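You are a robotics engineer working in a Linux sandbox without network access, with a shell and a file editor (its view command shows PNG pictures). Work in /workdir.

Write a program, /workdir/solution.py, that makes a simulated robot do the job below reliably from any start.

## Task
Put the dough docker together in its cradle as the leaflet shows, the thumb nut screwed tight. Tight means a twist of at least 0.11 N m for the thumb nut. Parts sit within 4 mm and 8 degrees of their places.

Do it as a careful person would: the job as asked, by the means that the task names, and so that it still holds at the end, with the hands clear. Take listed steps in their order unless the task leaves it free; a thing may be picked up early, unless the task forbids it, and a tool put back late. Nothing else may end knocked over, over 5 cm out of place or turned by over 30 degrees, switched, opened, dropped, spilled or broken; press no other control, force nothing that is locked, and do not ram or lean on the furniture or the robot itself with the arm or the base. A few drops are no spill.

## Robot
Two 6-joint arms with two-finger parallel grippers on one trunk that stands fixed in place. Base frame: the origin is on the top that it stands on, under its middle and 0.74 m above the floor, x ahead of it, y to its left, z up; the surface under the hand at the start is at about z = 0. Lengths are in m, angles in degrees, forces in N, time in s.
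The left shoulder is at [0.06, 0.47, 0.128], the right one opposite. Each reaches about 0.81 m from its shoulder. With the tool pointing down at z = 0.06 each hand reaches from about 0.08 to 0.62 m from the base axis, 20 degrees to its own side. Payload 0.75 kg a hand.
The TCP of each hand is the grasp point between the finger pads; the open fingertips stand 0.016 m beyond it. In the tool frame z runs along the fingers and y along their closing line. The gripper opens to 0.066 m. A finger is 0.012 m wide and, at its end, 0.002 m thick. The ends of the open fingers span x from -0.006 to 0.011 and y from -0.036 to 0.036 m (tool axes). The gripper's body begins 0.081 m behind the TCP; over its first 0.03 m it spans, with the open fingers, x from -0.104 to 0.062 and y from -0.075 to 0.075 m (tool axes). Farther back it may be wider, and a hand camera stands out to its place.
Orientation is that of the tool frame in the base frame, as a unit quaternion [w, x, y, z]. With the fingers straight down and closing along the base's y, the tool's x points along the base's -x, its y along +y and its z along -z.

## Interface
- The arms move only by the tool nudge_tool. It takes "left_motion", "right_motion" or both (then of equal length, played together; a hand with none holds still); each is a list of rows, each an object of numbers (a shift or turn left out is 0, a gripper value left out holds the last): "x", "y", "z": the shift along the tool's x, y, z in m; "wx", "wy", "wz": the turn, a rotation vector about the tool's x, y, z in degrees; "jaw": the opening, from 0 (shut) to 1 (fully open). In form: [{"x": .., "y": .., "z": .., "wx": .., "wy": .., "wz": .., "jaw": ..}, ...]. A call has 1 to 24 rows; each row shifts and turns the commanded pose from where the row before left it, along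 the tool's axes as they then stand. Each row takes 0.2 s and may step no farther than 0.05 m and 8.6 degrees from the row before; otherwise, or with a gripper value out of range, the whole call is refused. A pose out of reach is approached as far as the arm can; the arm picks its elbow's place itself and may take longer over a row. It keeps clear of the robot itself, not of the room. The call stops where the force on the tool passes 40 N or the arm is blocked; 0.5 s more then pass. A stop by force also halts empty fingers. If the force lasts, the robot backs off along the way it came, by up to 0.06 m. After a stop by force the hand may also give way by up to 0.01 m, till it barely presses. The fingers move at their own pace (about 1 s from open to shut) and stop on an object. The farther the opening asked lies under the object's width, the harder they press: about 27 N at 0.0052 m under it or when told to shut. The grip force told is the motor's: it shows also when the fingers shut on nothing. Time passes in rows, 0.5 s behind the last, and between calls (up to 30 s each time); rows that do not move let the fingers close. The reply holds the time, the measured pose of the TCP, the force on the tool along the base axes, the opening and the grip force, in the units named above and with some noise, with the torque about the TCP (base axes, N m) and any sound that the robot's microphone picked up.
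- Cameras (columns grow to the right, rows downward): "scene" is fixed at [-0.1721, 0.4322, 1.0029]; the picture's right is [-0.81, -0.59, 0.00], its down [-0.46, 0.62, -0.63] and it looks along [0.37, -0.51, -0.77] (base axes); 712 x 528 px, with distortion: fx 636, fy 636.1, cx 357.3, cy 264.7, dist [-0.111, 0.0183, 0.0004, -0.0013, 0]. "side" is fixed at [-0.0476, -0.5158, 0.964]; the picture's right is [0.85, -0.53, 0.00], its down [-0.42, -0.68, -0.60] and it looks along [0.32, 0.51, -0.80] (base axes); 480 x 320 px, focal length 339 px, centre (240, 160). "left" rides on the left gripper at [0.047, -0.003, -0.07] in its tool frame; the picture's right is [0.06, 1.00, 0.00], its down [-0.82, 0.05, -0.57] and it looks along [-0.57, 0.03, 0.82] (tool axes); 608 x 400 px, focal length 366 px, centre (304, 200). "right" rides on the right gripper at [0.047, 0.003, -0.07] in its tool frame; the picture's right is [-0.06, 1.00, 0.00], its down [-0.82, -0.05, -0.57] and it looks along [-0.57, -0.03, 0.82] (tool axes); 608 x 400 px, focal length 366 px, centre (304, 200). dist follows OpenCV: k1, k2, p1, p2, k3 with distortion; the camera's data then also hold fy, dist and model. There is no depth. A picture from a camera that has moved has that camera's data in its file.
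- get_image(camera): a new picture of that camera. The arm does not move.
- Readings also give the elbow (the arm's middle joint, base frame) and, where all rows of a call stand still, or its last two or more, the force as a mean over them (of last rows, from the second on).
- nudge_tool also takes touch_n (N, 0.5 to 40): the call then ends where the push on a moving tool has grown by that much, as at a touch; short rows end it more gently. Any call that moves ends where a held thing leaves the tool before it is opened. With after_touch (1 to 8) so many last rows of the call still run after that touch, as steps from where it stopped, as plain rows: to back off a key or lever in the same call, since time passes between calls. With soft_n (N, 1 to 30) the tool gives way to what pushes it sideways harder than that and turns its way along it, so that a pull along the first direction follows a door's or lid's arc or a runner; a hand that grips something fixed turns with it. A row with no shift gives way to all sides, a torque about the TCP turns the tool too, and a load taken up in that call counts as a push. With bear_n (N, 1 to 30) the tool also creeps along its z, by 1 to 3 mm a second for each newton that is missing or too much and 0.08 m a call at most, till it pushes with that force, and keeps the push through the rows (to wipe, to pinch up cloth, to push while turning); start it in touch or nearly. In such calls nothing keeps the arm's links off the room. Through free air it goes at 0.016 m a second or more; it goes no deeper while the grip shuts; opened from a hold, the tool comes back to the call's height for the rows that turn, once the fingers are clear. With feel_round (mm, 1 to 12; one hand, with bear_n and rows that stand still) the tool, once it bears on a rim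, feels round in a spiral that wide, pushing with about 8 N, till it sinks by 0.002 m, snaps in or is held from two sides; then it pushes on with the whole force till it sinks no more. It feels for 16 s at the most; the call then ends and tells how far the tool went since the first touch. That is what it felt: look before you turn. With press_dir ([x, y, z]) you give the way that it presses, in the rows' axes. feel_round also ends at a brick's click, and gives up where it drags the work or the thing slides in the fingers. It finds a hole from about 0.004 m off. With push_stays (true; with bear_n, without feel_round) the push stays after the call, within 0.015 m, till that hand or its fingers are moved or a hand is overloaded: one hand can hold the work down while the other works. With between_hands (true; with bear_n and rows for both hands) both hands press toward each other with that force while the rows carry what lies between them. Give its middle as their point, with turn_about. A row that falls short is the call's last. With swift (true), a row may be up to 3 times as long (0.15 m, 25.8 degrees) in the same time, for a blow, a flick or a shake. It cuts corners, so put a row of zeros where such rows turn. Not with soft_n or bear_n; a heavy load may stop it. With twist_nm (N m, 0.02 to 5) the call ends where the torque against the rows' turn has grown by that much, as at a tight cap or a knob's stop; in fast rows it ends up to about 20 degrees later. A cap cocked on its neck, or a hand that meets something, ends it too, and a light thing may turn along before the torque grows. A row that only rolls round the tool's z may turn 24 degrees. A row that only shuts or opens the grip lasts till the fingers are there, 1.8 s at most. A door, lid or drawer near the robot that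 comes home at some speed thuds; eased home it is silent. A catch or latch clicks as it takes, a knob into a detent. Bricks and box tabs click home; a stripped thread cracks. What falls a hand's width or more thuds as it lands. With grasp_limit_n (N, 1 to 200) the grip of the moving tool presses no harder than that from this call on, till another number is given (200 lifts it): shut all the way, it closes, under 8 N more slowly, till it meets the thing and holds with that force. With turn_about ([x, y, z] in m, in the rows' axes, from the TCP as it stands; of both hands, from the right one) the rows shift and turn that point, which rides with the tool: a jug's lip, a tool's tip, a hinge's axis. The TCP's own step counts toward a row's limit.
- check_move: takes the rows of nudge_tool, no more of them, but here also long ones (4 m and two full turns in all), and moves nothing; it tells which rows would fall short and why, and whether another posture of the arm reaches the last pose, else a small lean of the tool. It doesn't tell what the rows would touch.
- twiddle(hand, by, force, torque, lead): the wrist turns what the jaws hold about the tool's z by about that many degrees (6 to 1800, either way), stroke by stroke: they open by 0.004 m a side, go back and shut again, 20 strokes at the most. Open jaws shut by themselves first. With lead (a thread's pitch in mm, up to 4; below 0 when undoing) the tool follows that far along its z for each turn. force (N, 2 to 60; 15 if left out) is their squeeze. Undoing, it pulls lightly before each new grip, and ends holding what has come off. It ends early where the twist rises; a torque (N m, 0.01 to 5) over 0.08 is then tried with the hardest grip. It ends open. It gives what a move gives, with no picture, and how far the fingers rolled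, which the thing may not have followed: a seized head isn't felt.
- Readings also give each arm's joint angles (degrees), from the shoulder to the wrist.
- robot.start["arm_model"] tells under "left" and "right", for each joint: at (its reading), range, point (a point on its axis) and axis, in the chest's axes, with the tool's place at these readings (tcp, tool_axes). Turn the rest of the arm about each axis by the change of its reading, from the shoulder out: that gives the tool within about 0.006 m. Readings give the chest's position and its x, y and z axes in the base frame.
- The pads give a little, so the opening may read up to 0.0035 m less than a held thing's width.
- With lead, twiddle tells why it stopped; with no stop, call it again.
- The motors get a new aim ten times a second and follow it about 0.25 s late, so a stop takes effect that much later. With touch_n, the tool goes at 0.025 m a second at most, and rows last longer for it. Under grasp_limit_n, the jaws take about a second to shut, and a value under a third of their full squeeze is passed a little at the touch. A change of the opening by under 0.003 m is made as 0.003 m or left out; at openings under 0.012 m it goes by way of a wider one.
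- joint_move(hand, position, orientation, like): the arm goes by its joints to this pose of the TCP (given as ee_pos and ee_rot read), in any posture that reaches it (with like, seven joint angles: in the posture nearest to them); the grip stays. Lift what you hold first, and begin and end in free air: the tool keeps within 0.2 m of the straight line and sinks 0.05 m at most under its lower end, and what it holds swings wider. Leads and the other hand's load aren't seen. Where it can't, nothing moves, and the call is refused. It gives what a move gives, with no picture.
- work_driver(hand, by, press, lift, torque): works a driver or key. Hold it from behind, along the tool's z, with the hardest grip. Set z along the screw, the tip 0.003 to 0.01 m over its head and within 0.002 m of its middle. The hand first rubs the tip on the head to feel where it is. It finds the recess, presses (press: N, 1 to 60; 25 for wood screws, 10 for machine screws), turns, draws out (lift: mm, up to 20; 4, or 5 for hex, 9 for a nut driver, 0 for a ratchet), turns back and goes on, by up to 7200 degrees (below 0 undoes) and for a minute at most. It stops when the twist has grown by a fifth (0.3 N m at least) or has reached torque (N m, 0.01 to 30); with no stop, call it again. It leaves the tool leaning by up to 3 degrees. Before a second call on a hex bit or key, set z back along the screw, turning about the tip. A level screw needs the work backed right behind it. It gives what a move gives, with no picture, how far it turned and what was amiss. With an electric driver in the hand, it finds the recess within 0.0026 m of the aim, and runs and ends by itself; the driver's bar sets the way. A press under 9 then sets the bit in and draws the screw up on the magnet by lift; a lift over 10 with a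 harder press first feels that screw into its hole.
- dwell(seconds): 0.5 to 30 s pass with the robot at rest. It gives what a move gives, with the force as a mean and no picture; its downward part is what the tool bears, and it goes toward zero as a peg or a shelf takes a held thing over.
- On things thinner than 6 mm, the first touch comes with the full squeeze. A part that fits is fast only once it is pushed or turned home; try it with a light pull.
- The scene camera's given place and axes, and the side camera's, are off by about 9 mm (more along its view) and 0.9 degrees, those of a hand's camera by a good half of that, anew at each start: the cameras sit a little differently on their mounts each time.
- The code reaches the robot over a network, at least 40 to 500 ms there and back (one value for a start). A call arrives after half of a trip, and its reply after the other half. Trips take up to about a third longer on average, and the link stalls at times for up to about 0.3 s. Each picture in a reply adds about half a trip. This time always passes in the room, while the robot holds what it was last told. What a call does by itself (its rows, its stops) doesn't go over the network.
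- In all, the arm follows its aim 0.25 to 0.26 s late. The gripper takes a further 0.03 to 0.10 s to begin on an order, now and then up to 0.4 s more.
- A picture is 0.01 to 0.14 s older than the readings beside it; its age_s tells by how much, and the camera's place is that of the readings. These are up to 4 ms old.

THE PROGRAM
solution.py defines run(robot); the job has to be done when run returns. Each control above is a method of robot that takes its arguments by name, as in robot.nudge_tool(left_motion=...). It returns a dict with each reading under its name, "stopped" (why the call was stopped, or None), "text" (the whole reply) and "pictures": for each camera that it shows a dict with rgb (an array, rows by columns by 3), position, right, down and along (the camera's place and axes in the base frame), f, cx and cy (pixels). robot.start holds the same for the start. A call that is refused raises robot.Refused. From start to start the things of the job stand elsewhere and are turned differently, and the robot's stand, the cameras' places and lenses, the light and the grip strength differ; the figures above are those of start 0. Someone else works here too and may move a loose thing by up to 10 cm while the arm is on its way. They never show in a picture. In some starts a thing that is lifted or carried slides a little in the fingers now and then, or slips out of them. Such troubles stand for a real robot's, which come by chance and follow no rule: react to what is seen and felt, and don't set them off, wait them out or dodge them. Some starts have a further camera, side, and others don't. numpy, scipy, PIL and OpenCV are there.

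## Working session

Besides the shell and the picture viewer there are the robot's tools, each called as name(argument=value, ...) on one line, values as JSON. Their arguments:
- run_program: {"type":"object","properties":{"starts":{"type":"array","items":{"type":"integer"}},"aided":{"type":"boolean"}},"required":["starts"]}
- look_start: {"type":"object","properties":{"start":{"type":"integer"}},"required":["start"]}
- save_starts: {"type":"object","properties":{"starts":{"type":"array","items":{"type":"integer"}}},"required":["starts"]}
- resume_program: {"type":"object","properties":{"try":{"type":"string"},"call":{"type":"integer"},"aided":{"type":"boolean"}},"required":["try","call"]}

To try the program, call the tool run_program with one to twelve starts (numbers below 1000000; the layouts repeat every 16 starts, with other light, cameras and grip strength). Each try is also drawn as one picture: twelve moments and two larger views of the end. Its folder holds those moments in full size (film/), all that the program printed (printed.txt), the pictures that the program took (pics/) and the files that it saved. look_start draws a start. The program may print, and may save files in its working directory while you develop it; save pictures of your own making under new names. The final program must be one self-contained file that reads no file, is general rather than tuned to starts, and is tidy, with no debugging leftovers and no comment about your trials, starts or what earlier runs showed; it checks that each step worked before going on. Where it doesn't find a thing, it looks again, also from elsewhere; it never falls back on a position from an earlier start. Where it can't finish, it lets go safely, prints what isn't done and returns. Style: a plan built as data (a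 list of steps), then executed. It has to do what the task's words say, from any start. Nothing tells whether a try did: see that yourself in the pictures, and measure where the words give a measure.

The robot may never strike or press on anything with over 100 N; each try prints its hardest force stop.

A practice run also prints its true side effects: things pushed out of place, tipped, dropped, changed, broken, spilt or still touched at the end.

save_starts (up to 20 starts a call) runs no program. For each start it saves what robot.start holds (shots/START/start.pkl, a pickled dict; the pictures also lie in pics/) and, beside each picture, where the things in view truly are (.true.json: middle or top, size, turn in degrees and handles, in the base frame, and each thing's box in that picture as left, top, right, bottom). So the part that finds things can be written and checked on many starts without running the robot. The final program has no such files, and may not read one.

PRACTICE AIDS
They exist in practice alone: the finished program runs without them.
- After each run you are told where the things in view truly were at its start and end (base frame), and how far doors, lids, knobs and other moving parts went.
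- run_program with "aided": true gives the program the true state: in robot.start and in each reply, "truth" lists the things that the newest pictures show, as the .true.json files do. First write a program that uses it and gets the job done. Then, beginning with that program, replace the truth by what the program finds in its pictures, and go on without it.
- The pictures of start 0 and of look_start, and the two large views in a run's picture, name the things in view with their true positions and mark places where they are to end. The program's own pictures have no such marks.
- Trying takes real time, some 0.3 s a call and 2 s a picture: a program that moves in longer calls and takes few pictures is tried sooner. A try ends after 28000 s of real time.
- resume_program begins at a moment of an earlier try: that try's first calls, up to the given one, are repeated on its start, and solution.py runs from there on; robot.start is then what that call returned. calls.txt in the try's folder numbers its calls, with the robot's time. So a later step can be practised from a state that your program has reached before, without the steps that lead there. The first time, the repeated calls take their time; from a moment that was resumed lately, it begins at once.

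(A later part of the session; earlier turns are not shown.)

View /workdir/v/m.png

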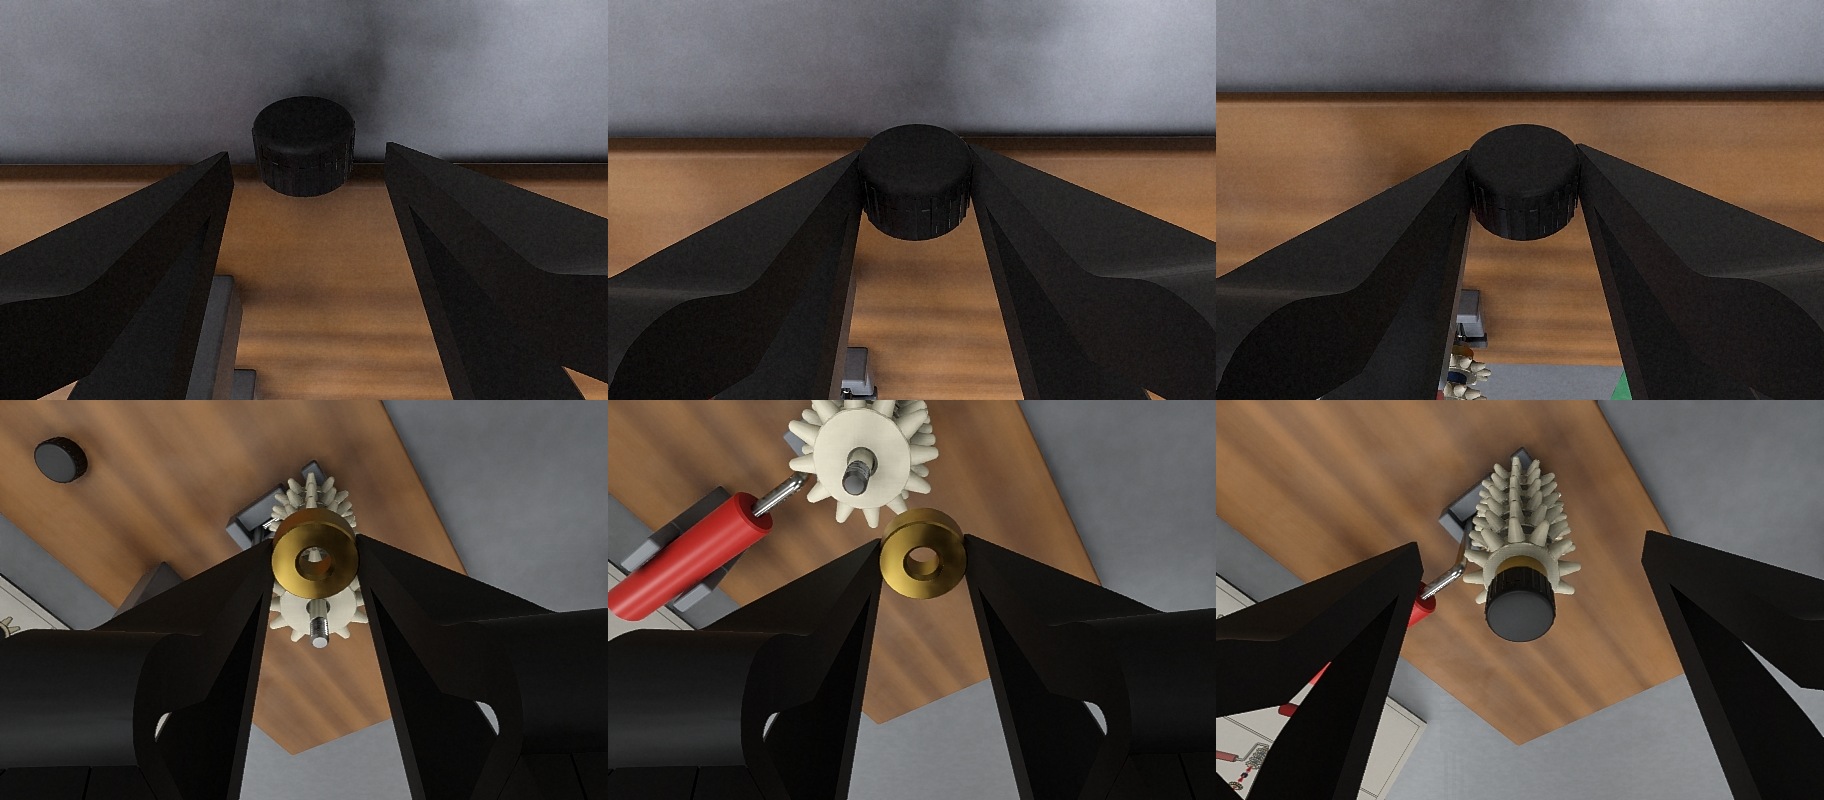

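```bash
cd /workdir && ls && cat src/e_plan.py
```

```text
__pycache__
arm.py
build.py
cal.pkl
cal_keep.pkl
clean_016.py
data.py
det.pkl
dev.py
devlog.py
e1.py
e2.py
e3.py
ed.py
exp.py
fing.pkl
kin.py
lib.py
lint.py
mont.py
mounts.pkl
obs.pkl
off.py
pics
replay.py
runs
shots
snap.py
solution.py
src
src_012
src_013
src_014
src_015
start0
t1.py
t10.py
t11.py
t12.py
t13.py
t14.py
t15.py
t16.py
t17.py
t18.py
t19.py
t2.py
t20.py
t21.py
t22.py
t23.py
t24.py
t25.py
t26.py
t27.py
t28.py
t29.py
t3.py
t30.py
t31.py
t32.py
t33.py
t34.py
t35.py
t36.py
t37.py
t38.py
t39.py
t4.py
t40.py
t41.py
t42.py
t43.py
t44.py
t45.py
t46.py
t47.py
t48.py
t49.py
t5.py
t50.py
t51.py
t52.py
t53.py
t54.py
t6.py
t7.py
t8.py
t9.py
v
vis.py
x_creep.py
x_nut.py
# ---------------------------------------------------------------- choosing poses and ways

def hand_spheres(opening, held=None):
    """Spheres (x, y, z, radius) in the tool frame that cover the hand and what it holds."""
    spheres = [(x, y, -0.096, 0.02) for x in (-0.015, 0.015) for y in np.linspace(-0.062, 0.062, 9)]
    spheres += [(0.051, y, -0.08, 0.017) for y in (-0.013, 0, 0.013)] + [(0.04, 0, -0.107, 0.025)]
    spheres += [(x, y, -0.115, 0.024) for x in (-0.048, -0.068, -0.087) for y in (-0.006, 0.006)]
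    spheres += [(0, 0, z, 0.05) for z in (-0.14, -0.17, -0.2)]
    for depth in (0.0017, 0.005, 0.009, 0.0145, 0.021, 0.029, 0.039, 0.052, 0.068, 0.085):
        radius, half = 0.0015 + 0.125 * depth, min(0.005 + 0.366 * depth, 0.03)
        spheres += [(PAD_X + x * (half - radius), y * (opening / 2 + radius), FINGERTIP - depth, radius + 0.03 * depth)
                    for x in (-1, 0, 1) for y in (-1, 1)]
    if held:
        radius, half = SHAPES[held.kind]
        points = np.vstack([spokes(12), spokes(6) / 2]) * (radius - half)
        spheres += [(*point, half) for point in held.centre + points @ held.axes.T]
    return np.array(spheres)


def room(arm, q, spheres, solids):
    """The least gap between the solids and the hand or forearm, at each set of joint angles."""
    elbow, wrist, tcp, axes = links(q + arm.error[:6])
    forearm = wrist[..., None, :] + (elbow - wrist)[..., None, :] * np.linspace(0.12, 1, 7)[:, None]
    points = np.concatenate([tcp[..., None, :] + spheres[:, :3] @ axes.swapaxes(-1, -2), forearm], -2)
    points, radii = points + arm.shoulder + arm.error[6:9], np.r_[spheres[:, 3], [0.045] * 7]
    least = np.full(q.shape[:-1], 0.03)
    for solid in solids:
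        if (solid.gap(points[..., ::7, :]) < 0.09).any():
            least = np.minimum(least, (solid.gap(points) - radii).min(-1))
    return least


def lean_of(axes):
    return degrees_between(axes[..., 2], -UP)


def stage_of(held, at_hand):
    """How often a part that is held like this has to be laid down before it can be threaded."""
    tilt = degrees_between(held.normal, -UP)
    tilt = tilt if held.kind == 'nut' else min(tilt, 180 - tilt)
    return 2 if tilt > 98 or abs(held.normal[1]) > 0.7 else int(tilt > 8.5 or not at_hand)


def holds_of(kind):
    """The ways to hold a part, by its rim or by its faces: the tool's axes in the part's, the width, seats and a cost.

    A seat tells where the part's middle lies across the fingers, how far from their tips, and a cost.
    """
    radius, half = SHAPES[kind]
    middle, deepest = 0.0 if kind == 'nut' else 0.003, min(half - 0.0012, 0.0058)
    seats = [(middle, deepest, 0), (middle, 0.002, 0.3), (middle, 0.0005, 0.6),
             (0.0005, deepest, 0.5), (0.006, deepest, 0.7)]
    for tilt in sorted(range(-175, 181, 5), key=abs):
        yield turn(1, np.radians(tilt)) @ DOWN, 2 * radius, seats, 0.02 * abs(tilt)
    yield turn(0, np.pi / 2), 2 * half, [(0.003, 0.003, 0), (0.003, -0.003, 0.6)], 1.5


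@dataclass(eq=False)
class Pose:
    """A pose of a hand at work, and what speaks against it."""
    arm: Arm
    tcp: np.ndarray
    axes: np.ndarray
    cost: float
    opening: float
    width: float = 0.0

    def back(self, distance):
        return self.tcp - self.axes[:, 2] * distance


class Planner:
    """Chooses grasps, places to lay parts down, and free ways between them."""

    def __init__(self, scene):
        self.scene, self.failed = scene, []

    @property
    def threader(self):
        return min(self.scene.arms, key=lambda arm: norm(self.scene.foot - arm.shoulder))

    def rank(self, arm, tcp, axes, cost, stops, opening, obstacles, limit=np.inf, slack=0.0):
        """The poses, cheapest first, that the arm reaches with room to spare at all the stops about them."""
        q = arm.solve(tcp[:, None] + stops, axes[:, None])
        cost = cost + 0.01 * lean_of(axes) + 0.15 * abs(q[:, 0, 5]) + 0.2 * abs(q[:, 0, 3])
        cost = cost + 3 * np.maximum(0.65 - q[..., 2].min(1), 0) + 3 * np.maximum(q[..., 4].max(1) - 2.03, 0)
        order = np.argsort(cost)
        order = order[(arm.allows(q - 0.02) & arm.allows(q + 0.02)).all(1)[order]]
        spheres, poses = hand_spheres(opening), []
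        for batch in np.split(order, range(32, len(order), 32)):
            if not len(batch) or cost[batch[0]] > limit:
                break
            beside, below = (room(arm, q[batch], spheres, solids).min(1) for solids in (obstacles, self.scene.ground()))
            total = cost[batch] + 5e4 * np.maximum(0.01 - beside, 0) ** 2 + 1e3 * np.maximum(0.001 - below, 0)
            good = (beside > 0.001) & (below > 0.0002) & (total < limit)
            poses += [Pose(arm, tcp[i], axes[i], price, opening) for i, price in zip(batch[good], total[good])]
            limit = min([limit] + [pose.cost + slack for pose in poses])
        return sorted(poses, key=lambda pose: pose.cost)

    def grasp(self, part, ignore=None, under=3, keep=None):
        """The best grasp of a part that leaves it at a stage under the given one, or None."""
        part = part if part.kind == 'nut' else part.facing(UP)
        spins = turn(2, np.radians(np.arange(15, 360, 30) if part.kind == 'wheel' else np.arange(0, 360, 10)))
        obstacles, best = self.scene.obstacles(ignore), None
        for hold, width, seats, penalty in holds_of(part.kind):
            axes = part.axes @ spins @ hold
            axes = axes[lean_of(axes) < 55]
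            for arm, (across, depth, shallow), gap in itertools.product(self.scene.arms, seats, (0.012, 0.006)):
                stage = stage_of(replace(part, axes=hold.T), arm is self.threader)
                limit = best.cost if best else np.inf
                cost = 2.5 * stage + penalty + shallow + 80 * (0.012 - gap) + 2 * abs(axes[:, 2, 1])
                for failed in self.failed:
                    if norm(failed.tcp - part.centre) < 0.025:
                        cost = cost + (norm((axes - failed.axes).reshape(-1, 9)) < 0.8)
                if keep:
                    change = norm((axes - keep.axes).reshape(-1, 9))
                    cost = cost + change + 5 * ((change > 0.3) | (arm is not keep.arm))
                if stage >= under or not (cost < limit).any():
                    continue
                tcp = part.centre - axes @ [across, 0, FINGERTIP - depth]
                stops = np.stack([axes[:, :, 2] * -back for back in (0, NEAR, STANDOFF)] + [0 * tcp + UP * LIFT], 1)
                poses = self.rank(arm, tcp, axes, cost, stops, min(width + gap, OPENING), obstacles, limit)
                if poses:
                    best, poses[0].width = poses[0], width
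        return best

    def landing(self, arm):
        """Where and how to lay the held part down so that it can be taken up again in a better way."""
        scene, (radius, half) = self.scene, SHAPES[arm.held.kind]
        held = arm.held if arm.held.kind == 'nut' else arm.held.facing(-UP)
        stage = max(stage_of(held, True), 1)
        leans = np.radians((0, 22, 44) if stage == 1 else (90, 180))
        rests = [(lean, way) for lean in leans for way in spokes(12 if lean % np.pi else 1)]
        spins = turn(2, np.radians(np.arange(0, 360, 15)))
        axes = np.concatenate([leaning_axes(lean, way) @ spins @ held.axes.T for lean, way in rests])
        axes = np.repeat(axes[lean_of(axes) < 55], 3, 0)
        lean, drop = np.radians(degrees_between(axes @ held.normal, UP)), np.resize([0.001, 0.003, 0.006], len(axes))
        offsets = UP * (radius * np.sin(lean) + half * abs(np.cos(lean)) + drop)[:, None] - axes @ held.centre
        stops = np.stack([axes[:, :, 2] * -back for back in (0, NEAR, STANDOFF)], 1)
        obstacles, makeshift = scene.obstacles(), None
        for spot in self.free_spots(arm, radius + 0.01 * lean.min(), obstacles):
            poses = self.rank(arm, spot + offsets, axes, 300 * drop + 3 * lean, stops, min(arm.width + 0.01, OPENING),
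                              obstacles, 3 * lean.min() + 1.4 * stage, stage - 1)
            for pose in poses[:1 if stage == 1 else 12]:
                after = self.grasp(scene.settled(held.moved(pose.tcp, pose.axes)), under=stage)
                if after and after.cost < 5 * stage - 2.5:
                    return pose
                makeshift = makeshift or pose
        if makeshift is None:
            raise Trouble(f'there is no room to lay the {held.kind} down')
        return makeshift

    def free_spots(self, arm, radius, obstacles):
        """Level places that both this hand and the threading one reach, the roomiest and nearest first."""
        floor = self.scene.floor
        spots = lattice(np.arange(0.1, 0.5, 0.0125), np.arange(-0.4, 0.4, 0.0125), [0])
        spots = spots[floor(spots, radius + 0.02) == floor(spots, -radius - 0.006)]
        spots[:, 2] = floor(spots)
        space = np.min([solid.gap(spots + UP * up) for solid in obstacles for up in (0.005, 0.08)], 0) - radius
        beyond = sum(np.maximum(norm((spots - hand.shoulder)[:, :2]) - 0.55, 0) for hand in (arm, self.threader))
        cost = 40 * np.maximum(0.05 - space, 0) + 20 * beyond + 2 * norm(spots - arm.pose()[0])
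        cost[space <= 0.012] = np.inf
        for _ in range(30):
            if cost.min() < np.inf:
                spot = spots[cost.argmin()]
                cost[norm(spots - spot) < 0.02] = np.inf
                yield spot

    def over_axle(self, arm, roll):
        """The pose that has the held part square over the tip, a wheel with a pin toward the handle."""
        scene, held = self.scene, arm.held.facing(-UP)
        axle = unit(scene.tip - scene.foot)
        square = rot(np.cross(UP, axle)) @ scene.board.axes
        axes = square @ turn(2, np.radians(np.arange(0, 360, 30 if held.kind == 'wheel' else 10))) @ held.axes.T
        tcp = scene.on_axle(TIP_HEIGHT + SHAPES[held.kind][1] + HOVER) - axes @ held.centre
        drop = TIP_HEIGHT + SHAPES[held.kind][1] + HOVER - self.release_height(held)
        stops = np.tile(-axle * np.linspace(0, drop, 5)[:, None], (len(tcp), 1, 1))
        cost = 0.5 * abs(arm.solve(tcp, axes)[:, 5] - roll)
        poses = self.rank(arm, tcp, axes, cost, stops, min(arm.width + 0.008, OPENING), scene.bare_frame())
        if not poses:
            raise Trouble('the hand cannot get over the axle')
        return poses[0]

    def lookouts(self, arm, axes, height):
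        """Joint angles at which the tip shows well past the held part: beside it, behind it and across from it."""
        view = arm.in_tool_frame(arm.clear_of_held(arm.view))
        offsets = lattice(np.arange(-0.1, 0.05, 0.003), np.arange(-0.09, 0.091, 0.003), [height])
        around = np.vstack([ring(radius, 0.004, 12)[0] for radius in (0.005, 0.008, 0.011, 0.014)])
        q = arm.solve(self.scene.tip - offsets @ axes.T, axes)
        cost = norm(offsets) - 0.25 * view.sees(view.project(offsets[:, None] + around)).mean(1) + ~arm.allows(q)
        across = offsets[:, 1] * np.sign((self.scene.tip - arm.pose()[0]) @ axes[:, 1])
        sectors = across > 0.02, (abs(across) < 0.02) & (offsets[:, 0] < -0.02), across < -0.02
        return [q[sector][cost[sector].argmin()] for sector in sectors if cost[sector].min() < 0.5]

    def release_height(self, held):
        """Where a part is let go: just over its seat, or as low as the tip lets the hand's body come."""
        return max(self.scene.stack_top + SHAPES[held.kind][1] + 0.002, TIP_HEIGHT - 0.069 - held.centre[2])

    def vantage(self, arm, point, distance, yaw):
        """Joint angles that have a point in clear view at some distance from the camera."""
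        axes = pointing(arm.heading(point) + yaw)
        for _ in range(3):
            q = arm.stretch_to(point - axes @ (arm.camera_place + np.array([-0.458, 0, 0.889]) * distance), axes)
            axes = arm.pose(q)[1]
        return q

    def in_sight(self, arm, q, point):
        ray = np.linspace(point + UP * 0.03, arm.camera(q)[0], 40)
        return all(solid.gap(ray).min() > 0.005 for solid in self.scene.frame())

    def is_free(self, arm, q, gap=0.012):
        solids = self.scene.obstacles() + self.scene.ground()
        return arm.allows(q) and room(arm, q, hand_spheres(arm.width, arm.held), solids) > gap

    def route(self, arm, goal):
        """Corners of a short way to the goal that keeps its distance from everything."""
        spheres, solids = hand_spheres(arm.width, arm.held), self.scene.obstacles() + self.scene.ground()
        nodes = [arm.home]
        for tcp, axes in map(arm.pose, (arm.q, goal)):
            inward = unit((arm.shoulder - tcp) * [1, 1, 0])
            places = [tcp - axes[:, 2] * back for back in (0.03, 0.07)]
            places += [np.r_[tcp[:2], height] + inward * pull
                       for height in (0.1, 0.16, 0.225, 0.27) for pull in (0, 0.08) if height > tcp[2] + 0.01]
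            nodes += [arm.stretch_to(place, axes) for place in places]
        nodes = np.array([arm.q, goal] + [q for q in nodes if self.is_free(arm, q, 0.002)])
        gaps = room(arm, nodes, spheres, solids)
        queue, done = [(0.0, 0.0, True, (0,))], set()
        while queue:
            _, cost, checked, way = heapq.heappop(queue)
            if way[-1] in done:
                continue
            if not checked:
                along = room(arm, joint_line(*nodes[list(way[-2:])], 0.008), spheres, solids)
                if along.min() > min(0.014, gaps[list(way[-2:])].min() - 0.002):
                    cost += 2 * np.maximum(0.02 - along, 0).sum()
                    heapq.heappush(queue, (cost + sweep(nodes[way[-1]], goal), cost, True, way))
                continue
            if way[-1] == 1:
                return nodes[list(way[1:])]
            done.add(way[-1])
            for index in set(range(len(nodes))) - done:
                further = cost + sweep(nodes[way[-1]], nodes[index]) + 0.03
                heapq.heappush(queue, (further + sweep(nodes[index], goal), further, False, way + (index,)))
        raise Trouble(f'the {arm.side} arm has no free way')
```

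```bash
cd /workdir && cat src/f_job.py
```

```text
# ---------------------------------------------------------------- the job

class Job:
    """The skills that the steps of the plan call on."""

    def __init__(self, robot):
        self.arms = [Arm(robot, side) for side in ('left', 'right')]
        self.scene = Scene(self.arms)
        self.planner = Planner(self.scene)
        self.lost_at = None
        self.attempt = self.vain_searches = 0
        self.footed = self.at_axle = False

    def go(self, arm, q):
        """Take an arm to these joint angles, and the other one out of its way first."""
        for other in self.arms:
            if other is not arm and sweep(other.q, other.home) > 0.03:
                other.travel(self.planner.route(other, other.home))
        arm.travel(self.planner.route(arm, q))

    def glance(self, arm):
        """Take a picture and bring the scene up to date; gives the view and the parts in it."""
        view = arm.look()
        seen = self.scene.observe(view)
        self.scene.adjust(1)
        return arm.register(view), seen

    # Finding

    def tour(self):
        """Look the table over with both hands, from a little elsewhere at each attempt; gives the views."""
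        views, shift = [], 0.015 * (self.attempt % 3) * (-1) ** self.attempt
        for arm in self.arms:
            arm.travel([arm.home])
        for arm in self.arms:
            arm.jaws(OPENING)
            for x, y, yaw, lean in SURVEY:
                place = np.array([x + shift, shift - y, SURVEY_HEIGHT]) * arm.mirror
                arm.travel([arm.stretch_to(place, pointing(-yaw * arm.mirror[1], lean))])
                views.append(arm.look())
            arm.travel([arm.home])
        return views

    def survey(self):
        """Calibrate the hands, and find the board and the parts."""
        views = self.tour()
        for arm in self.arms:
            arm.calibrate_camera([view for view in views if view.arm is arm])
        self.scene.sketch(views)
        self.scene.chart(views)

    def choose(self, kind):
        """A part of a kind that can be grasped: well seen ones first, and those that the stack will crowd."""
        marks = [mark for mark in self.scene.loose if mark.part.kind == kind]
        marks.sort(key=lambda mark: (mark.part.quality < 0.75, kind == 'nut' and -len(mark.sightings),
                                     norm(mark.part.centre - self.scene.foot)))
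        return next((mark for mark in marks if self.planner.grasp(mark.part, mark)), None)

    def peek(self, point, yaws):
        """Take a picture of a point on the table, if a hand can get a clear view of it."""
        arms = sorted(self.arms, key=lambda arm: norm(point - arm.shoulder))
        for arm, distance, yaw in itertools.product(arms, (0.22, 0.3), yaws):
            q = self.planner.vantage(arm, point, distance, yaw)
            if self.planner.is_free(arm, q) and self.planner.in_sight(arm, q, point):
                arm.jaws(OPENING)
                self.go(arm, q)
                self.glance(arm)
                return

    def search(self, kind):
        """Look for a part from place after place, beginning where one was last lost, and from a new side each time."""
        scene = self.scene
        start = scene.foot if self.lost_at is None else self.lost_at * [1, 1, 0]
        points = start + lattice(np.arange(-7, 8) * 0.1, np.arange(-9, 10) * 0.12, [0])
        points = sorted(filter(scene.may_hold_parts, points), key=lambda point: norm(point - start))
        doubtful = [mark.part.centre for mark in scene.loose if mark.part.kind == kind]
        for yaws, point in itertools.product(SEARCH_YAWS[self.vain_searches:][:1], doubtful + points):
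            with contextlib.suppress(Trouble):
                self.peek(point, yaws)
            mark = self.choose(kind)
            if mark:
                return mark
        self.vain_searches += 1
        raise Trouble(f'no {kind} that can be grasped was found')

    # Picking up and laying down

    def sight(self, arm, mark, grasp):
        """Look at a part again and plan its grasp anew; gives the grasp and where the part shows from here."""
        view, seen = self.glance(arm)
        if mark not in seen:
            self.lost_at = mark.part.centre
            self.scene.loose = [other for other in self.scene.loose if other is not mark]
            raise Trouble(f'the {mark.part.kind} is not where it was')
        part = replace(fit([view], mark.part, (1, 1, 0.001)), axes=mark.part.axes)
        grasp = self.planner.grasp(part, mark, keep=grasp)
        if grasp is None:
            raise Trouble(f'the {part.kind} cannot be grasped')
        return grasp, part

    def pick(self, mark):
        """Close in on a part, looking at it on the way, and lift it; gives the arm that holds it."""
        grasp, back = self.planner.grasp(mark.part, mark), STANDOFF
        if grasp is None:
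            raise Trouble(f'the {mark.part.kind} cannot be grasped')
        for _ in range(6):
            arm, last = grasp.arm, grasp
            arm.jaws(grasp.opening)
            if back == STANDOFF:
                self.go(arm, arm.solve(grasp.back(STANDOFF), grasp.axes))
            else:
                arm.line(grasp.back(NEAR), grasp.axes)
            grasp, part = self.sight(arm, mark, last)
            turned, shifted = norm(rotvec(grasp.axes.T @ last.axes)), norm(grasp.tcp - last.tcp)
            same = grasp.arm is arm and turned < 0.3 and shifted < 0.008
            if same and back == NEAR:
                break
            back = NEAR if same else STANDOFF
        else:
            raise Trouble(f'the {mark.part.kind} does not look the same twice')
        self.scene.loose.remove(mark)
        self.lost_at = part.centre
        try:
            self.take(arm, grasp, part)
        except Trouble:
            self.planner.failed.append(grasp)
            raise
        return arm

    def take(self, arm, grasp, part):
        arm.jaws(grasp.opening)
        arm.settle(grasp.back(0.014), grasp.axes)
        if arm.line(grasp.tcp, grasp.axes, 0.005) @ grasp.axes[:, 2] > -0.0055:
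            arm.settle(grasp.tcp, grasp.axes, 0.0015, 0.001, 3)
        if (grasp.tcp - arm.pose()[0]) @ grasp.axes[:, 2] > 0.003:
            raise Trouble(f'the fingers do not get down round the {part.kind}')
        arm.jaws(0)
        if not arm.holds(grasp.width):
            arm.jaws(grasp.opening)
            raise Trouble(f'the fingers did not close on the {part.kind}')
        arm.held = part.seen_from(*arm.pose())
        arm.held.centre[1] = 0
        arm.line(grasp.tcp + UP * LIFT, grasp.axes)
        arm.measure_held(arm.look())

    def lay_down(self, arm):
        """Put the held part on a free spot, after a look at both; gives its mark."""
        for _ in range(4):
            pose, held = self.planner.landing(arm), arm.held
            self.go(arm, arm.solve(pose.back(STANDOFF), pose.axes))
            with contextlib.suppress(Trouble):
                arm.measure_held(self.glance(arm)[0])
            spot = held.moved(pose.tcp, pose.axes).centre
            free = min(solid.gap(spot) for solid in self.scene.obstacles()) > SHAPES[held.kind][0] + 0.01
            if free and degrees_between(held.normal, arm.held.normal) < 8:
                break
        else:
            raise Trouble(f'the {held.kind} cannot be laid down')
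        tcp = spot - pose.axes @ arm.held.centre
        arm.line(tcp + UP * 0.008, pose.axes)
        arm.line(tcp, pose.axes, 0.004, learn=True)
        mark = Mark(self.scene.settled(arm.release(pose.opening)))
        self.scene.marks.append(mark)
        self.scene.loose.append(mark)
        self.lost_at = spot
        arm.line(pose.back(STANDOFF), pose.axes)
        seen = self.glance(arm)[1]
        return min((other for other in seen if other.part.kind == held.kind and norm(other.part.centre - spot) < 0.03),
                   key=lambda other: norm(other.part.centre - spot), default=mark)

    def fetch(self, kind):
        """Get a part of a kind squarely into the threading hand, laying it down in between if need be."""
        arm, mark = next((arm for arm in self.arms if arm.held), None), None
        for _ in range(5):
            if arm is None:
                arm = self.pick(mark or self.choose(kind) or self.search(kind))
            if arm.held.quality and not stage_of(arm.held, arm is self.planner.threader):
                return arm
            arm, mark = None, self.lay_down(arm)
        raise Trouble(f'the {kind} does not come to lie squarely in the hand')

    # Threading

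    def line_up(self, arm, roll=0.0):
        """Measure the tip from three sides, and hold the part just over it."""
        scene, views = self.scene, []
        self.at_axle = True
        for q in self.planner.lookouts(arm, self.planner.over_axle(arm, roll).axes, 0.032 + 0.01 * (self.attempt % 3)):
            self.go(arm, q)
            views.append(arm.look())
        arm.measure_held(views[-1])
        scene.find_tip([arm.clear_of_held(view) for view in views])
        if not scene.stack and not self.footed:
            scene.foot, self.footed = scene.tip * [1, 1, 0], True
        for _ in range(3):
            if stage_of(arm.held, True):
                raise Trouble(f'the {arm.held.kind} has turned in the fingers')
            pose, held = self.planner.over_axle(arm, arm.q[5]), arm.held
            arm.line(pose.back(0.006), pose.axes)
            arm.settle(pose.tcp, pose.axes, 0.0007)
            arm.measure_held(arm.look())
            if norm(arm.held.centre - held.centre) < 0.0008 and degrees_between(held.normal, arm.held.normal) < 4:
                return pose
        raise Trouble(f'the {held.kind} keeps sliding in the fingers')

    def lower(self, arm, pose, depths, step):
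        """Lower the part from over the tip by stages; it must follow freely."""
        axle = unit(self.scene.tip - self.scene.foot)
        for depth in depths:
            short = arm.line(pose.tcp - axle * (HOVER + depth), pose.axes, step) @ axle
            if short > (0.004 if arm.force @ axle > 5 else 0.0065):
                raise Trouble(f'the {arm.held.kind} does not go down the axle')

    def rise(self, arm, pose):
        """Go back up along the axle until the fingers are clear of the tip."""
        arm.line(pose.tcp + unit(self.scene.tip - self.scene.foot) * 0.012, pose.axes)

    def seek(self, kind, height):
        """Look, from several sides if need be, for a part on the axle at a height; gives it, or None."""
        arm, part = self.planner.threader, None
        arm.jaws(OPENING)
        for yaw in (0, 45, -45):
            axes = pointing(arm.heading(self.scene.tip) + yaw + 10 * (self.attempt % 2))
            self.go(arm, arm.solve(self.scene.tip - axes @ [-0.04, 0, 0.04], axes))
            part = self.scene.on_stack(arm.look(), kind, height)
            if part:
                return part
        self.lost_at = self.scene.foot
        return part

    def inspect(self, kind, height):
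        part = self.seek(kind, height)
        if part is None:
            raise Trouble(f'the {kind} does not show in its place on the axle')
        self.at_axle = False
        return part

    def has_landed(self, kind, height):
        """Whether a part that left the fingers near the axle has got onto it after all."""
        if not self.at_axle or self.planner.threader.held:
            return False
        part, self.at_axle = self.seek(kind, height), False
        return part is not None

    def slide_on(self, arm):
        """Take the held part down the axle and let it go."""
        pose, (radius, half) = self.line_up(arm), SHAPES[arm.held.kind]
        deepest = TIP_HEIGHT + half - self.planner.release_height(arm.held)
        try:
            self.lower(arm, pose, (0.002, 0.007, 0.012), 0.003)
            self.lower(arm, pose, np.linspace(0.012, deepest, int(deepest / 0.03) + 2)[1:], 0.006)
            arm.release(pose.opening)
        except Trouble:
            if arm.held is None or arm.holds(2 * radius):
                raise
            arm.release(pose.opening)
        finally:
            self.rise(arm, pose)

    def thread(self, kind):
        height = self.scene.stack_top + SHAPES[kind][1]
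        if not self.has_landed(kind, height):
            self.slide_on(self.fetch(kind))
            self.inspect(kind, height)
        self.scene.stack.append(kind)

    # The nut

    def start_nut(self):
        """Set the nut on the tip and give it a first turn."""
        if self.has_landed('nut', NUT_STARTED):
            return
        arm = self.fetch('nut')
        pose = self.line_up(arm, WOUND_BACK)
        try:
            self.lower(arm, pose, (0.001, 0.004), 0.003)
            if arm.line(pose.back(-HOVER - 0.006), pose.axes)[2] > 0.0052:
                raise Trouble('the nut does not sink onto the tip')
        except Trouble:
            self.rise(arm, pose)
            raise
        try:
            arm.roll(STROKE - np.degrees(arm.q[5] - WOUND_BACK), 12, twist_nm=0.08)
        finally:
            arm.release(0.044)
            arm.line(pose.back(0.012), arm.pose()[1])
        self.inspect('nut', NUT_STARTED)

    def grip_nut(self, arm, nut, axes):
        """Look at the nut on the axle, take hold of it and bring the frame upright; gives the nut."""
        nut, seat = self.scene.on_stack(arm.look(), 'nut', nut.centre[2], nut.centre), axes[:, 2] * 0.0102
        if nut is None:
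            raise Trouble('the nut does not show under the hand')
        arm.settle(nut.centre - seat, axes, tries=4)
        arm.jaws(0)
        if not arm.holds(2 * SHAPES['nut'][0]):
            raise Trouble('the fingers did not close on the nut')
        nut.centre[:2] = self.scene.foot[:2]
        arm.line(nut.centre - seat - UP * 0.0015, axes, 0.003)
        return nut

    def over_nut(self, arm, nut):
        """Open the hand over the nut with the wrist wound back; gives the tool's axes."""
        axes = arm.pose(np.r_[arm.solve(nut.centre, DOWN)[:5], WOUND_BACK])[1]
        arm.jaws(0.044)
        self.go(arm, arm.solve(nut.centre + UP * 0.038, axes))
        return axes

    def draw_up(self, arm):
        """Turn the seated nut on by small steps; gives whether it is tight."""
        for _ in range(6):
            arm.roll(4, 1)
            twist = arm.twist() - ROLL_FRICTION
            if twist > 1.4 * TIGHT:
                break
        if twist < 1.1 * TIGHT:
            return False
        print(f'The thumb nut stands a twist of {twist:.2f} N m.')
        return True

    def tighten_nut(self):
        """Screw the nut down stroke by stroke until it stands the twist asked for."""
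        arm = self.planner.threader
        nut = None if arm.held else self.seek('nut', (NUT_STARTED + NUT_HOME) / 2)
        if nut is None:
            self.start_nut()
            nut = self.inspect('nut', NUT_STARTED)
        axes = self.over_nut(arm, nut)
        try:
            for _ in range(14):
                nut = self.grip_nut(arm, nut, axes)
                if arm.roll(STROKE, 4 if self.attempt else 12, twist_nm=0.08) and self.draw_up(arm):
                    break
                arm.jaws(0.044)
                arm.roll(np.degrees(WOUND_BACK - arm.q[5]), 23)
            else:
                raise Trouble('the nut does not get tight')
        finally:
            arm.jaws(0.044)
            arm.line(arm.pose()[0] + UP * 0.035, arm.pose()[1])
        if self.inspect('nut', NUT_HOME).centre[2] > NUT_HOME + 0.0045:
            raise Trouble('the nut is stuck over its seat')

    def stand_frame(self):
        """Stand the frame upright again if the work has rocked it in its cradle."""
        arm = self.planner.threader
        for allowed in (0.002, 0.0025, 0.003, 0.004):
            nut = self.inspect('nut', NUT_HOME)
            nut.centre = arm.view.on_plane(arm.view.project(nut.centre), NUT_HOME)
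            if norm((nut.centre - self.scene.foot)[:2]) < allowed:
                return
            axes = self.over_nut(arm, nut)
            try:
                self.grip_nut(arm, nut, axes)
            finally:
                arm.jaws(0.044)
                arm.line(arm.pose()[0] + UP * 0.035, axes)
        raise Trouble('the frame does not stay upright')

    # Ending

    def let_go_of_lost(self):
        """Forget a part that has left the fingers, and draw back a hand that is near the table."""
        for arm in self.arms:
            if arm.held:
                arm.jaws(0)
            if arm.held and arm.width < 0.005:
                self.lost_at, arm.held = arm.pose()[0], None
            tcp, axes = arm.pose()
            if tcp[2] < 0.06:
                arm.line(tcp - axes[:, 2] * STANDOFF, axes)
                self.glance(arm)

    def recover(self):
        """Get ready for another attempt; after several, put everything down and look the table over again."""
        self.let_go_of_lost()
        if self.attempt % 4 == 0:
            self.clear()
            self.scene.chart(self.tour())

    def clear(self):
        """Put down what the hands still hold, and take them away."""
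        self.let_go_of_lost()
        for arm in self.arms:
            if arm.held:
                self.lay_down(arm)
        for arm in self.arms:
            if self.scene.board is None:
                arm.travel([arm.home])
            else:
                self.go(arm, arm.home)
```

```bash
cd /workdir && cat src/a_head.py src/g_run.py && cat t28.py t30.py
```

```text
"""Assemble the dough docker: thread the parts on its axle in the leaflet's order, then screw the nut tight.

The arms calibrate themselves on the loose parts, look closely before every grasp, and
measure the held part and the axle's tip in the same pictures before every threading.
"""
import contextlib
import copy
import heapq
import itertools
from dataclasses import dataclass, field, replace

import cv2
import numpy as np
from scipy import ndimage
from scipy.spatial.transform import Rotation

# Parts, as (radius, half height): their bodies, and their edges as they show in pictures.
SHAPES = {'bush': (0.012, 0.005), 'spacer': (0.010, 0.005), 'wheel': (0.028, 0.005), 'nut': (0.014, 0.0085)}
RIMS = {'bush': (0.0121, 0.005), 'spacer': (0.0102, 0.005), 'nut': (0.0133, 0.0081)}
HUB, MOUTH = 0.018, 0.0054
STACK = ['bush'] + ['wheel', 'spacer'] * 5 + ['wheel', 'bush']

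# The work: heights over the table, and places along the frame from the axle toward the handle.
BOARD_TOP, COLLAR_TOP, HANDLE_HEIGHT, TIP_HEIGHT = 0.014, 0.033, 0.096, 0.176
BOARD_MIDDLE, LEAFLET_FOOT = 0.069, 0.270
BOARD_HALF = np.array([0.145, 0.280])
AXLE_RADIUS, THREAD_LENGTH = 0.004, 0.012
NUT_STARTED, NUT_HOME = 0.180, 0.173
TIGHT = 0.11

# The robot.
SHOULDER = np.array([0.06, 0.47, 0.128])
UPPER_ARM, ELBOW_BEND, FOREARM, HAND = 0.30585, np.arctan2(0.05955, 0.3), 0.3, 0.1998
CAMERA_PLACE = np.array([0.0473, -0.0029, -0.0707])
CAMERA_AXES = np.array([[0.0597, 0.9982, 0], [-0.8164, 0.0487, -0.5755], [-0.5744, 0.0344, 0.8179]]).T
JOINT_LOW = np.radians([-150, -98, 24, -100, 12, -165])
JOINT_HIGH = np.radians([150, 66, 172, 100, 122, 165])
# How far each joint trails its command while it moves, and the torque that the last one's friction takes.
FRICTION, ROLL_FRICTION = np.radians([0.31, 0.68, 0.5, 0.12, 0.15, 0.3]), 0.05
# Where the last joint begins a stroke on the nut, and the stroke's length in degrees.
WOUND_BACK, STROKE = np.radians(-148), 288
OPENING, FINGERTIP, PAD_X = 0.066, 0.016, 0.0036
# Points whose hull covers a finger in its camera's pictures, from the middle of the shut grip.
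FINGER = np.array([[9, 0, 16], [-1.4, 0, 16], [7.6, 3, 16], [-23.4, 5.4, -44], [18, 11, -24], [11, 50, -43]]) / 1000
# How far the readings may be off: the joints' zeros, the shoulder's place, the camera's turn.
ERROR_SPREAD = np.r_[np.radians([1, 0.5, 0.5, 2.5, 2, 2]), 0.005, 0.004, 0.003, np.radians([0.35] * 3)]

# Distances at which the hand stops to look, lifts to, and waits over the tip.
STANDOFF, NEAR, LIFT, HOVER = 0.045, 0.018, 0.03, 0.004
# Where the right hand first looks from (x, y, yaw, lean); the left one mirrors it.
SURVEY = [(0.3, -0.08, 50, 15), (0.3, -0.15, -20, 0), (0.22, -0.05, -60, 0), (0.15, -0.12, 25, -10),
          (0.2, -0.3, 50, -10), (0.3, -0.25, 70, -10), (0.4, -0.25, 115, 0)]
SURVEY_HEIGHT = 0.245
# The sides from which one search after another looks, best first.
SEARCH_YAWS = [(0, 60, -60), (90, -90, 140), (-90, -140, 30), (45, -45, 180), (-30, 120, -120)]

X, Y, UP = np.eye(3)
FLANGE = np.column_stack([-UP, Y, X])
DOWN = np.diag([-1.0, 1.0, -1.0])
STILL = {'x': 0.0}


class Trouble(Exception):
    """A step did not work."""


# ---------------------------------------------------------------- geometry

def norm(v):
    return np.linalg.norm(v, axis=-1)


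def unit(v):
    return v / np.maximum(norm(v), 1e-12)[..., None]


def rot(vector):
    return Rotation.from_rotvec(vector).as_matrix()


def rotvec(matrix):
    return Rotation.from_matrix(matrix).as_rotvec()


def turn(axis, angle):
    """Rotations about axis 0, 1 or 2, one for each angle."""
    angle = np.asarray(angle, float)
    i, j = (axis + 1) % 3, (axis + 2) % 3
    matrix = np.zeros(angle.shape + (3, 3))
    matrix[..., axis, axis] = 1
    matrix[..., i, i] = matrix[..., j, j] = np.cos(angle)
    matrix[..., j, i], matrix[..., i, j] = np.sin(angle), -np.sin(angle)
    return matrix


def pointing(yaw, lean=0.0):
    """Tool axes with the fingers down, leaning toward the heading yaw (degrees)."""
    return turn(2, np.radians(yaw)) @ turn(1, -np.radians(lean)) @ DOWN


def upright(normal):
    """Some axes whose z is the normal."""
    first = X if abs(normal[0]) < 0.9 else Y
    first = unit(first - normal * (first @ normal))
    return np.column_stack([first, np.cross(normal, first), normal])


def leaning_axes(lean, heading):
    """Some axes whose z leans from the vertical toward a level direction."""
    return upright(UP * np.cos(lean) + heading * np.sin(lean))


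def swing(start, end):
    """The least rotation that takes one direction to another."""
    return rot(unit(np.cross(start, end)) * np.radians(degrees_between(start, end)))


def degrees_between(a, b):
    return np.degrees(np.arccos(np.clip((a * b).sum(-1), -1, 1)))


def spokes(count, phase=0.0):
    angle = np.arange(count) * 2 * np.pi / count + phase
    return np.column_stack([np.cos(angle), np.sin(angle), np.zeros(count)])


def links(q):
    """Elbow, wrist and TCP (from the shoulder) and the tool's axes at these joint angles."""
    waist = turn(2, q[..., 0])
    elbow = (waist @ turn(1, q[..., 1] + ELBOW_BEND))[..., 2] * UPPER_ARM
    forearm = waist @ turn(1, q[..., 1] + q[..., 2] - np.pi / 2)
    wrist = elbow + forearm[..., 0] * FOREARM
    axes = forearm @ turn(0, q[..., 3]) @ turn(1, q[..., 4]) @ turn(0, q[..., 5]) @ FLANGE
    return elbow, wrist, wrist + axes[..., 2] * HAND, axes


def joint_angles(tcp, axes):
    """The inverse of links. Out of reach, the elbow comes out straight."""
    wrist = tcp - axes[..., 2] * HAND
    far = norm(wrist)
    waist = np.arctan2(wrist[..., 1], wrist[..., 0])
    raised = np.arccos(np.clip((UPPER_ARM ** 2 + far ** 2 - FOREARM ** 2) / (2 * UPPER_ARM * far), -1, 1))
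    shoulder = np.arctan2(norm(wrist[..., :2]), wrist[..., 2]) - raised - ELBOW_BEND
    elbow = np.arccos(np.clip((far ** 2 - UPPER_ARM ** 2 - FOREARM ** 2) / (2 * UPPER_ARM * FOREARM), -1, 1))
    elbow = elbow + ELBOW_BEND
    rest = np.swapaxes(turn(2, waist) @ turn(1, shoulder + elbow - np.pi / 2), -1, -2) @ axes @ FLANGE.T
    return np.stack([waist, shoulder, elbow, np.arctan2(rest[..., 1, 0], -rest[..., 2, 0]),
                     np.arccos(np.clip(rest[..., 0, 0], -1, 1)), np.arctan2(rest[..., 0, 1], rest[..., 0, 2])], -1)


def sag(q):
    """How far gravity pulls each joint past its command."""
    elbow, wrist, tcp, _ = links(q)
    upper, fore, hand = np.array([elbow, wrist - elbow, tcp - wrist]) @ turn(2, q[0])[:, 0]
    return np.radians([0, 2.9 * upper + 1.9 * fore + 0.5 * hand, 2.1 * fore + 1.5 * hand, 0, 2 * hand, 0])


def sweep(start, end):
    """About how far the hand's parts travel between two sets of joint angles."""
    return norm((end - start) * [0.5, 0.55, 0.45, 0.22, 0.22, 0.13])


def joint_line(start, end, step):
    return np.linspace(start, end, int(sweep(start, end) / step) + 2)[1:]
# ---------------------------------------------------------------- the plan

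@dataclass
class Step:
    name: str
    skill: object
    arguments: tuple = ()
    attempts: int = 14


def make_plan():
    plan = [Step('find the frame and the parts', Job.survey, attempts=4)]
    plan += [Step(f'thread part {place}, a {kind}', Job.thread, (kind,)) for place, kind in enumerate(STACK, 1)]
    return plan + [Step('start the thumb nut', Job.start_nut),
                   Step('tighten the thumb nut', Job.tighten_nut, attempts=7),
                   Step('stand the frame upright', Job.stand_frame, attempts=2),
                   Step('take the hands away', Job.clear, attempts=4)]


def perform(job, step, refused):
    """Attempt a step until it has worked; gives whether it has."""
    for attempt in range(step.attempts):
        job.attempt = attempt
        try:
            if attempt:
                job.recover()
            step.skill(job, *step.arguments)
            return True
        except (Trouble, refused) as trouble:
            print(f'{step.name}: {trouble}')
    return False


def run(robot):
    job, plan = Job(robot), make_plan()
    for index, step in enumerate(plan):
        if not perform(job, step, robot.Refused):
            print('Not done:', '; '.join(step.name for step in plan[index:]))
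            perform(job, plan[-1], robot.Refused)
            return
    print('The dough docker is assembled.')
from lib import *
import json
def truth_scene(st):
    S=pickle.load(open('shots/%d/start.pkl'%st,'rb')); rb=types.SimpleNamespace(start=S); arms=[Arm(rb,h) for h in('left','right')]
    T=json.load(open('shots/%d/pics/000_scene.true.json'%st))['things']; sc=Scene(arms)
    fr=np.array([x for x in T if x['name']=='docker frame'][0]['centre'])
    sc.foot=fr*[1,1,0]-[0.0955,0,0]; sc.tip=sc.foot+UP*TIP_HEIGHT; sc.board=Part('board',sc.foot+[BOARD_MIDDLE,0,0.014],np.eye(3))
    for t in T:
        if t['name'] not in KIND: continue
        c=np.array(t['centre']); tl=t['tilt']; kind=KIND[t['name']]
        if tl<4 or tl>176: ax=turn(2,np.radians(t['yaw']))@(DOWN if tl>90 else np.eye(3))
        else:
            loc=c-sc.board.centre; k=np.argmax(abs(loc[:2])-BOARD_HALF); out=np.eye(3)[k]*np.sign(loc[k]); a=np.radians(min(tl,180-tl))
            ax=upright(UP*np.cos(a)+out*np.sin(a))
        m=Mark(Part(kind,c,ax)); sc.loose.append(m); sc.marks.append(m)
    return sc
def work(st):
    sc=truth_scene(st); pl=Planner(sc); out=[]
    for m in sc.loose:
        t0=time.time(); g=pl.grasp(m.part,m); t1=time.time()-t0
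        tl=degrees_between(m.part.normal,UP)
        if g is None: out.append('%d %s %s tilt %d NONE'%(st,m.part.kind,m.part.centre,tl)); continue
        held=m.part.seen_from(g.tcp,g.axes)
        if g.cost>1.3 or g.stage: out.append('%d %s %s tilt %d: %s cost %.2f stage %d lean %d open %.3f held %s n %s t %.2f'%(st,m.part.kind,m.part.centre,tl,g.arm.side,g.cost,g.stage,lean_of(g.axes),g.opening,np.round(held.centre*1e3,1),np.round(held.normal,2),t1))
    return pl.threader.side,len(sc.loose),out
if __name__=='__main__':
    from multiprocessing import Pool
    for st,(s,n,o) in enumerate(Pool(2).map(work,range(16))):
        print('layout',st,s,n)
        for l in o: print('   ',l)
from t28 import *
def stg(g,m): return stage_of(m.part.seen_from(g.tcp,g.axes),g.arm is PL[0].threader)
PL=[0]
def work(st):
    sc=truth_scene(st); pl=PL[0]=Planner(sc); out=[]; T0=time.time(); n=0
    for a in sc.arms: a.q=a.home
    def go(a,q,tag):
        try:
            t=time.time(); w=pl.route(a,q)
            if time.time()-t>2 or len(w)>4: out.append('  route %s %d corners %.1f s'%(tag,len(w),time.time()-t))
        except Trouble as e: out.append('  route %s %s'%(tag,e))
        a.q=q
    for kind in STACK+['nut']:
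        ms=sorted([m for m in sc.loose if m.part.kind==kind],key=lambda m:norm(m.part.centre-sc.foot))
        m=next((m for m in ms if pl.grasp(m.part,m)),None)
        if m is None: out.append('NONE for %s'%kind); m=ms[0]; sc.loose.remove(m); sc.stack.append(kind); continue
        for it in range(4):
            g=pl.grasp(m.part,m); a=g.arm; tag='%s %s'%(kind,np.round(m.part.centre,3)); n+=1
            for o in sc.arms:
                if o is not a and norm(o.q-o.home)>0.01: go(o,o.home,'home')
            if g.cost-2.5*stg(g,m)>1.5: out.append('%s %s cost %.2f stage %d lean %d'%(tag,a.side,g.cost,stg(g,m),lean_of(g.axes)))
            a.width=g.opening; go(a,a.solve(g.back(STANDOFF),g.axes),'to '+tag)
            a.held=m.part.seen_from(g.tcp,g.axes); a.width=2*SHAPES[kind][0]; sc.loose.remove(m); a.q=a.solve(g.tcp+UP*LIFT,g.axes)
            if stg(g,m)==0: break
            t=time.time()
            try: p=pl.landing(a)
            except Trouble as e: out.append('%s %s'%(tag,e)); break
            if time.time()-t>2 or p.cost>1.5: out.append('  landing %s %.1f s cost %.2f lean %d'%(tag,time.time()-t,p.cost,lean_of(p.axes)))
            go(a,a.solve(p.back(STANDOFF),p.axes),'land '+tag); m=Mark(sc.settled(a.held.moved(p.tcp,p.axes))); sc.loose.append(m); a.held=None
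        try:
            p=pl.over_axle(a,0); go(a,a.solve(p.back(0.02),p.axes),'axle '+tag)
            if p.cost>1.5: out.append('  on_axle %s cost %.2f'%(tag,p.cost))
        except Trouble as e: out.append('%s %s'%(tag,e))
        a.held=None
        if kind!='nut': sc.stack.append(kind)
    return n,time.time()-T0,out
if __name__=='__main__':
    from multiprocessing import Pool
    for st,(n,t,o) in enumerate(Pool(2).map(work,range(16))):
        print('layout',st,n,'grasps %.1f s'%t)
        for l in o: print('   ',l)
```

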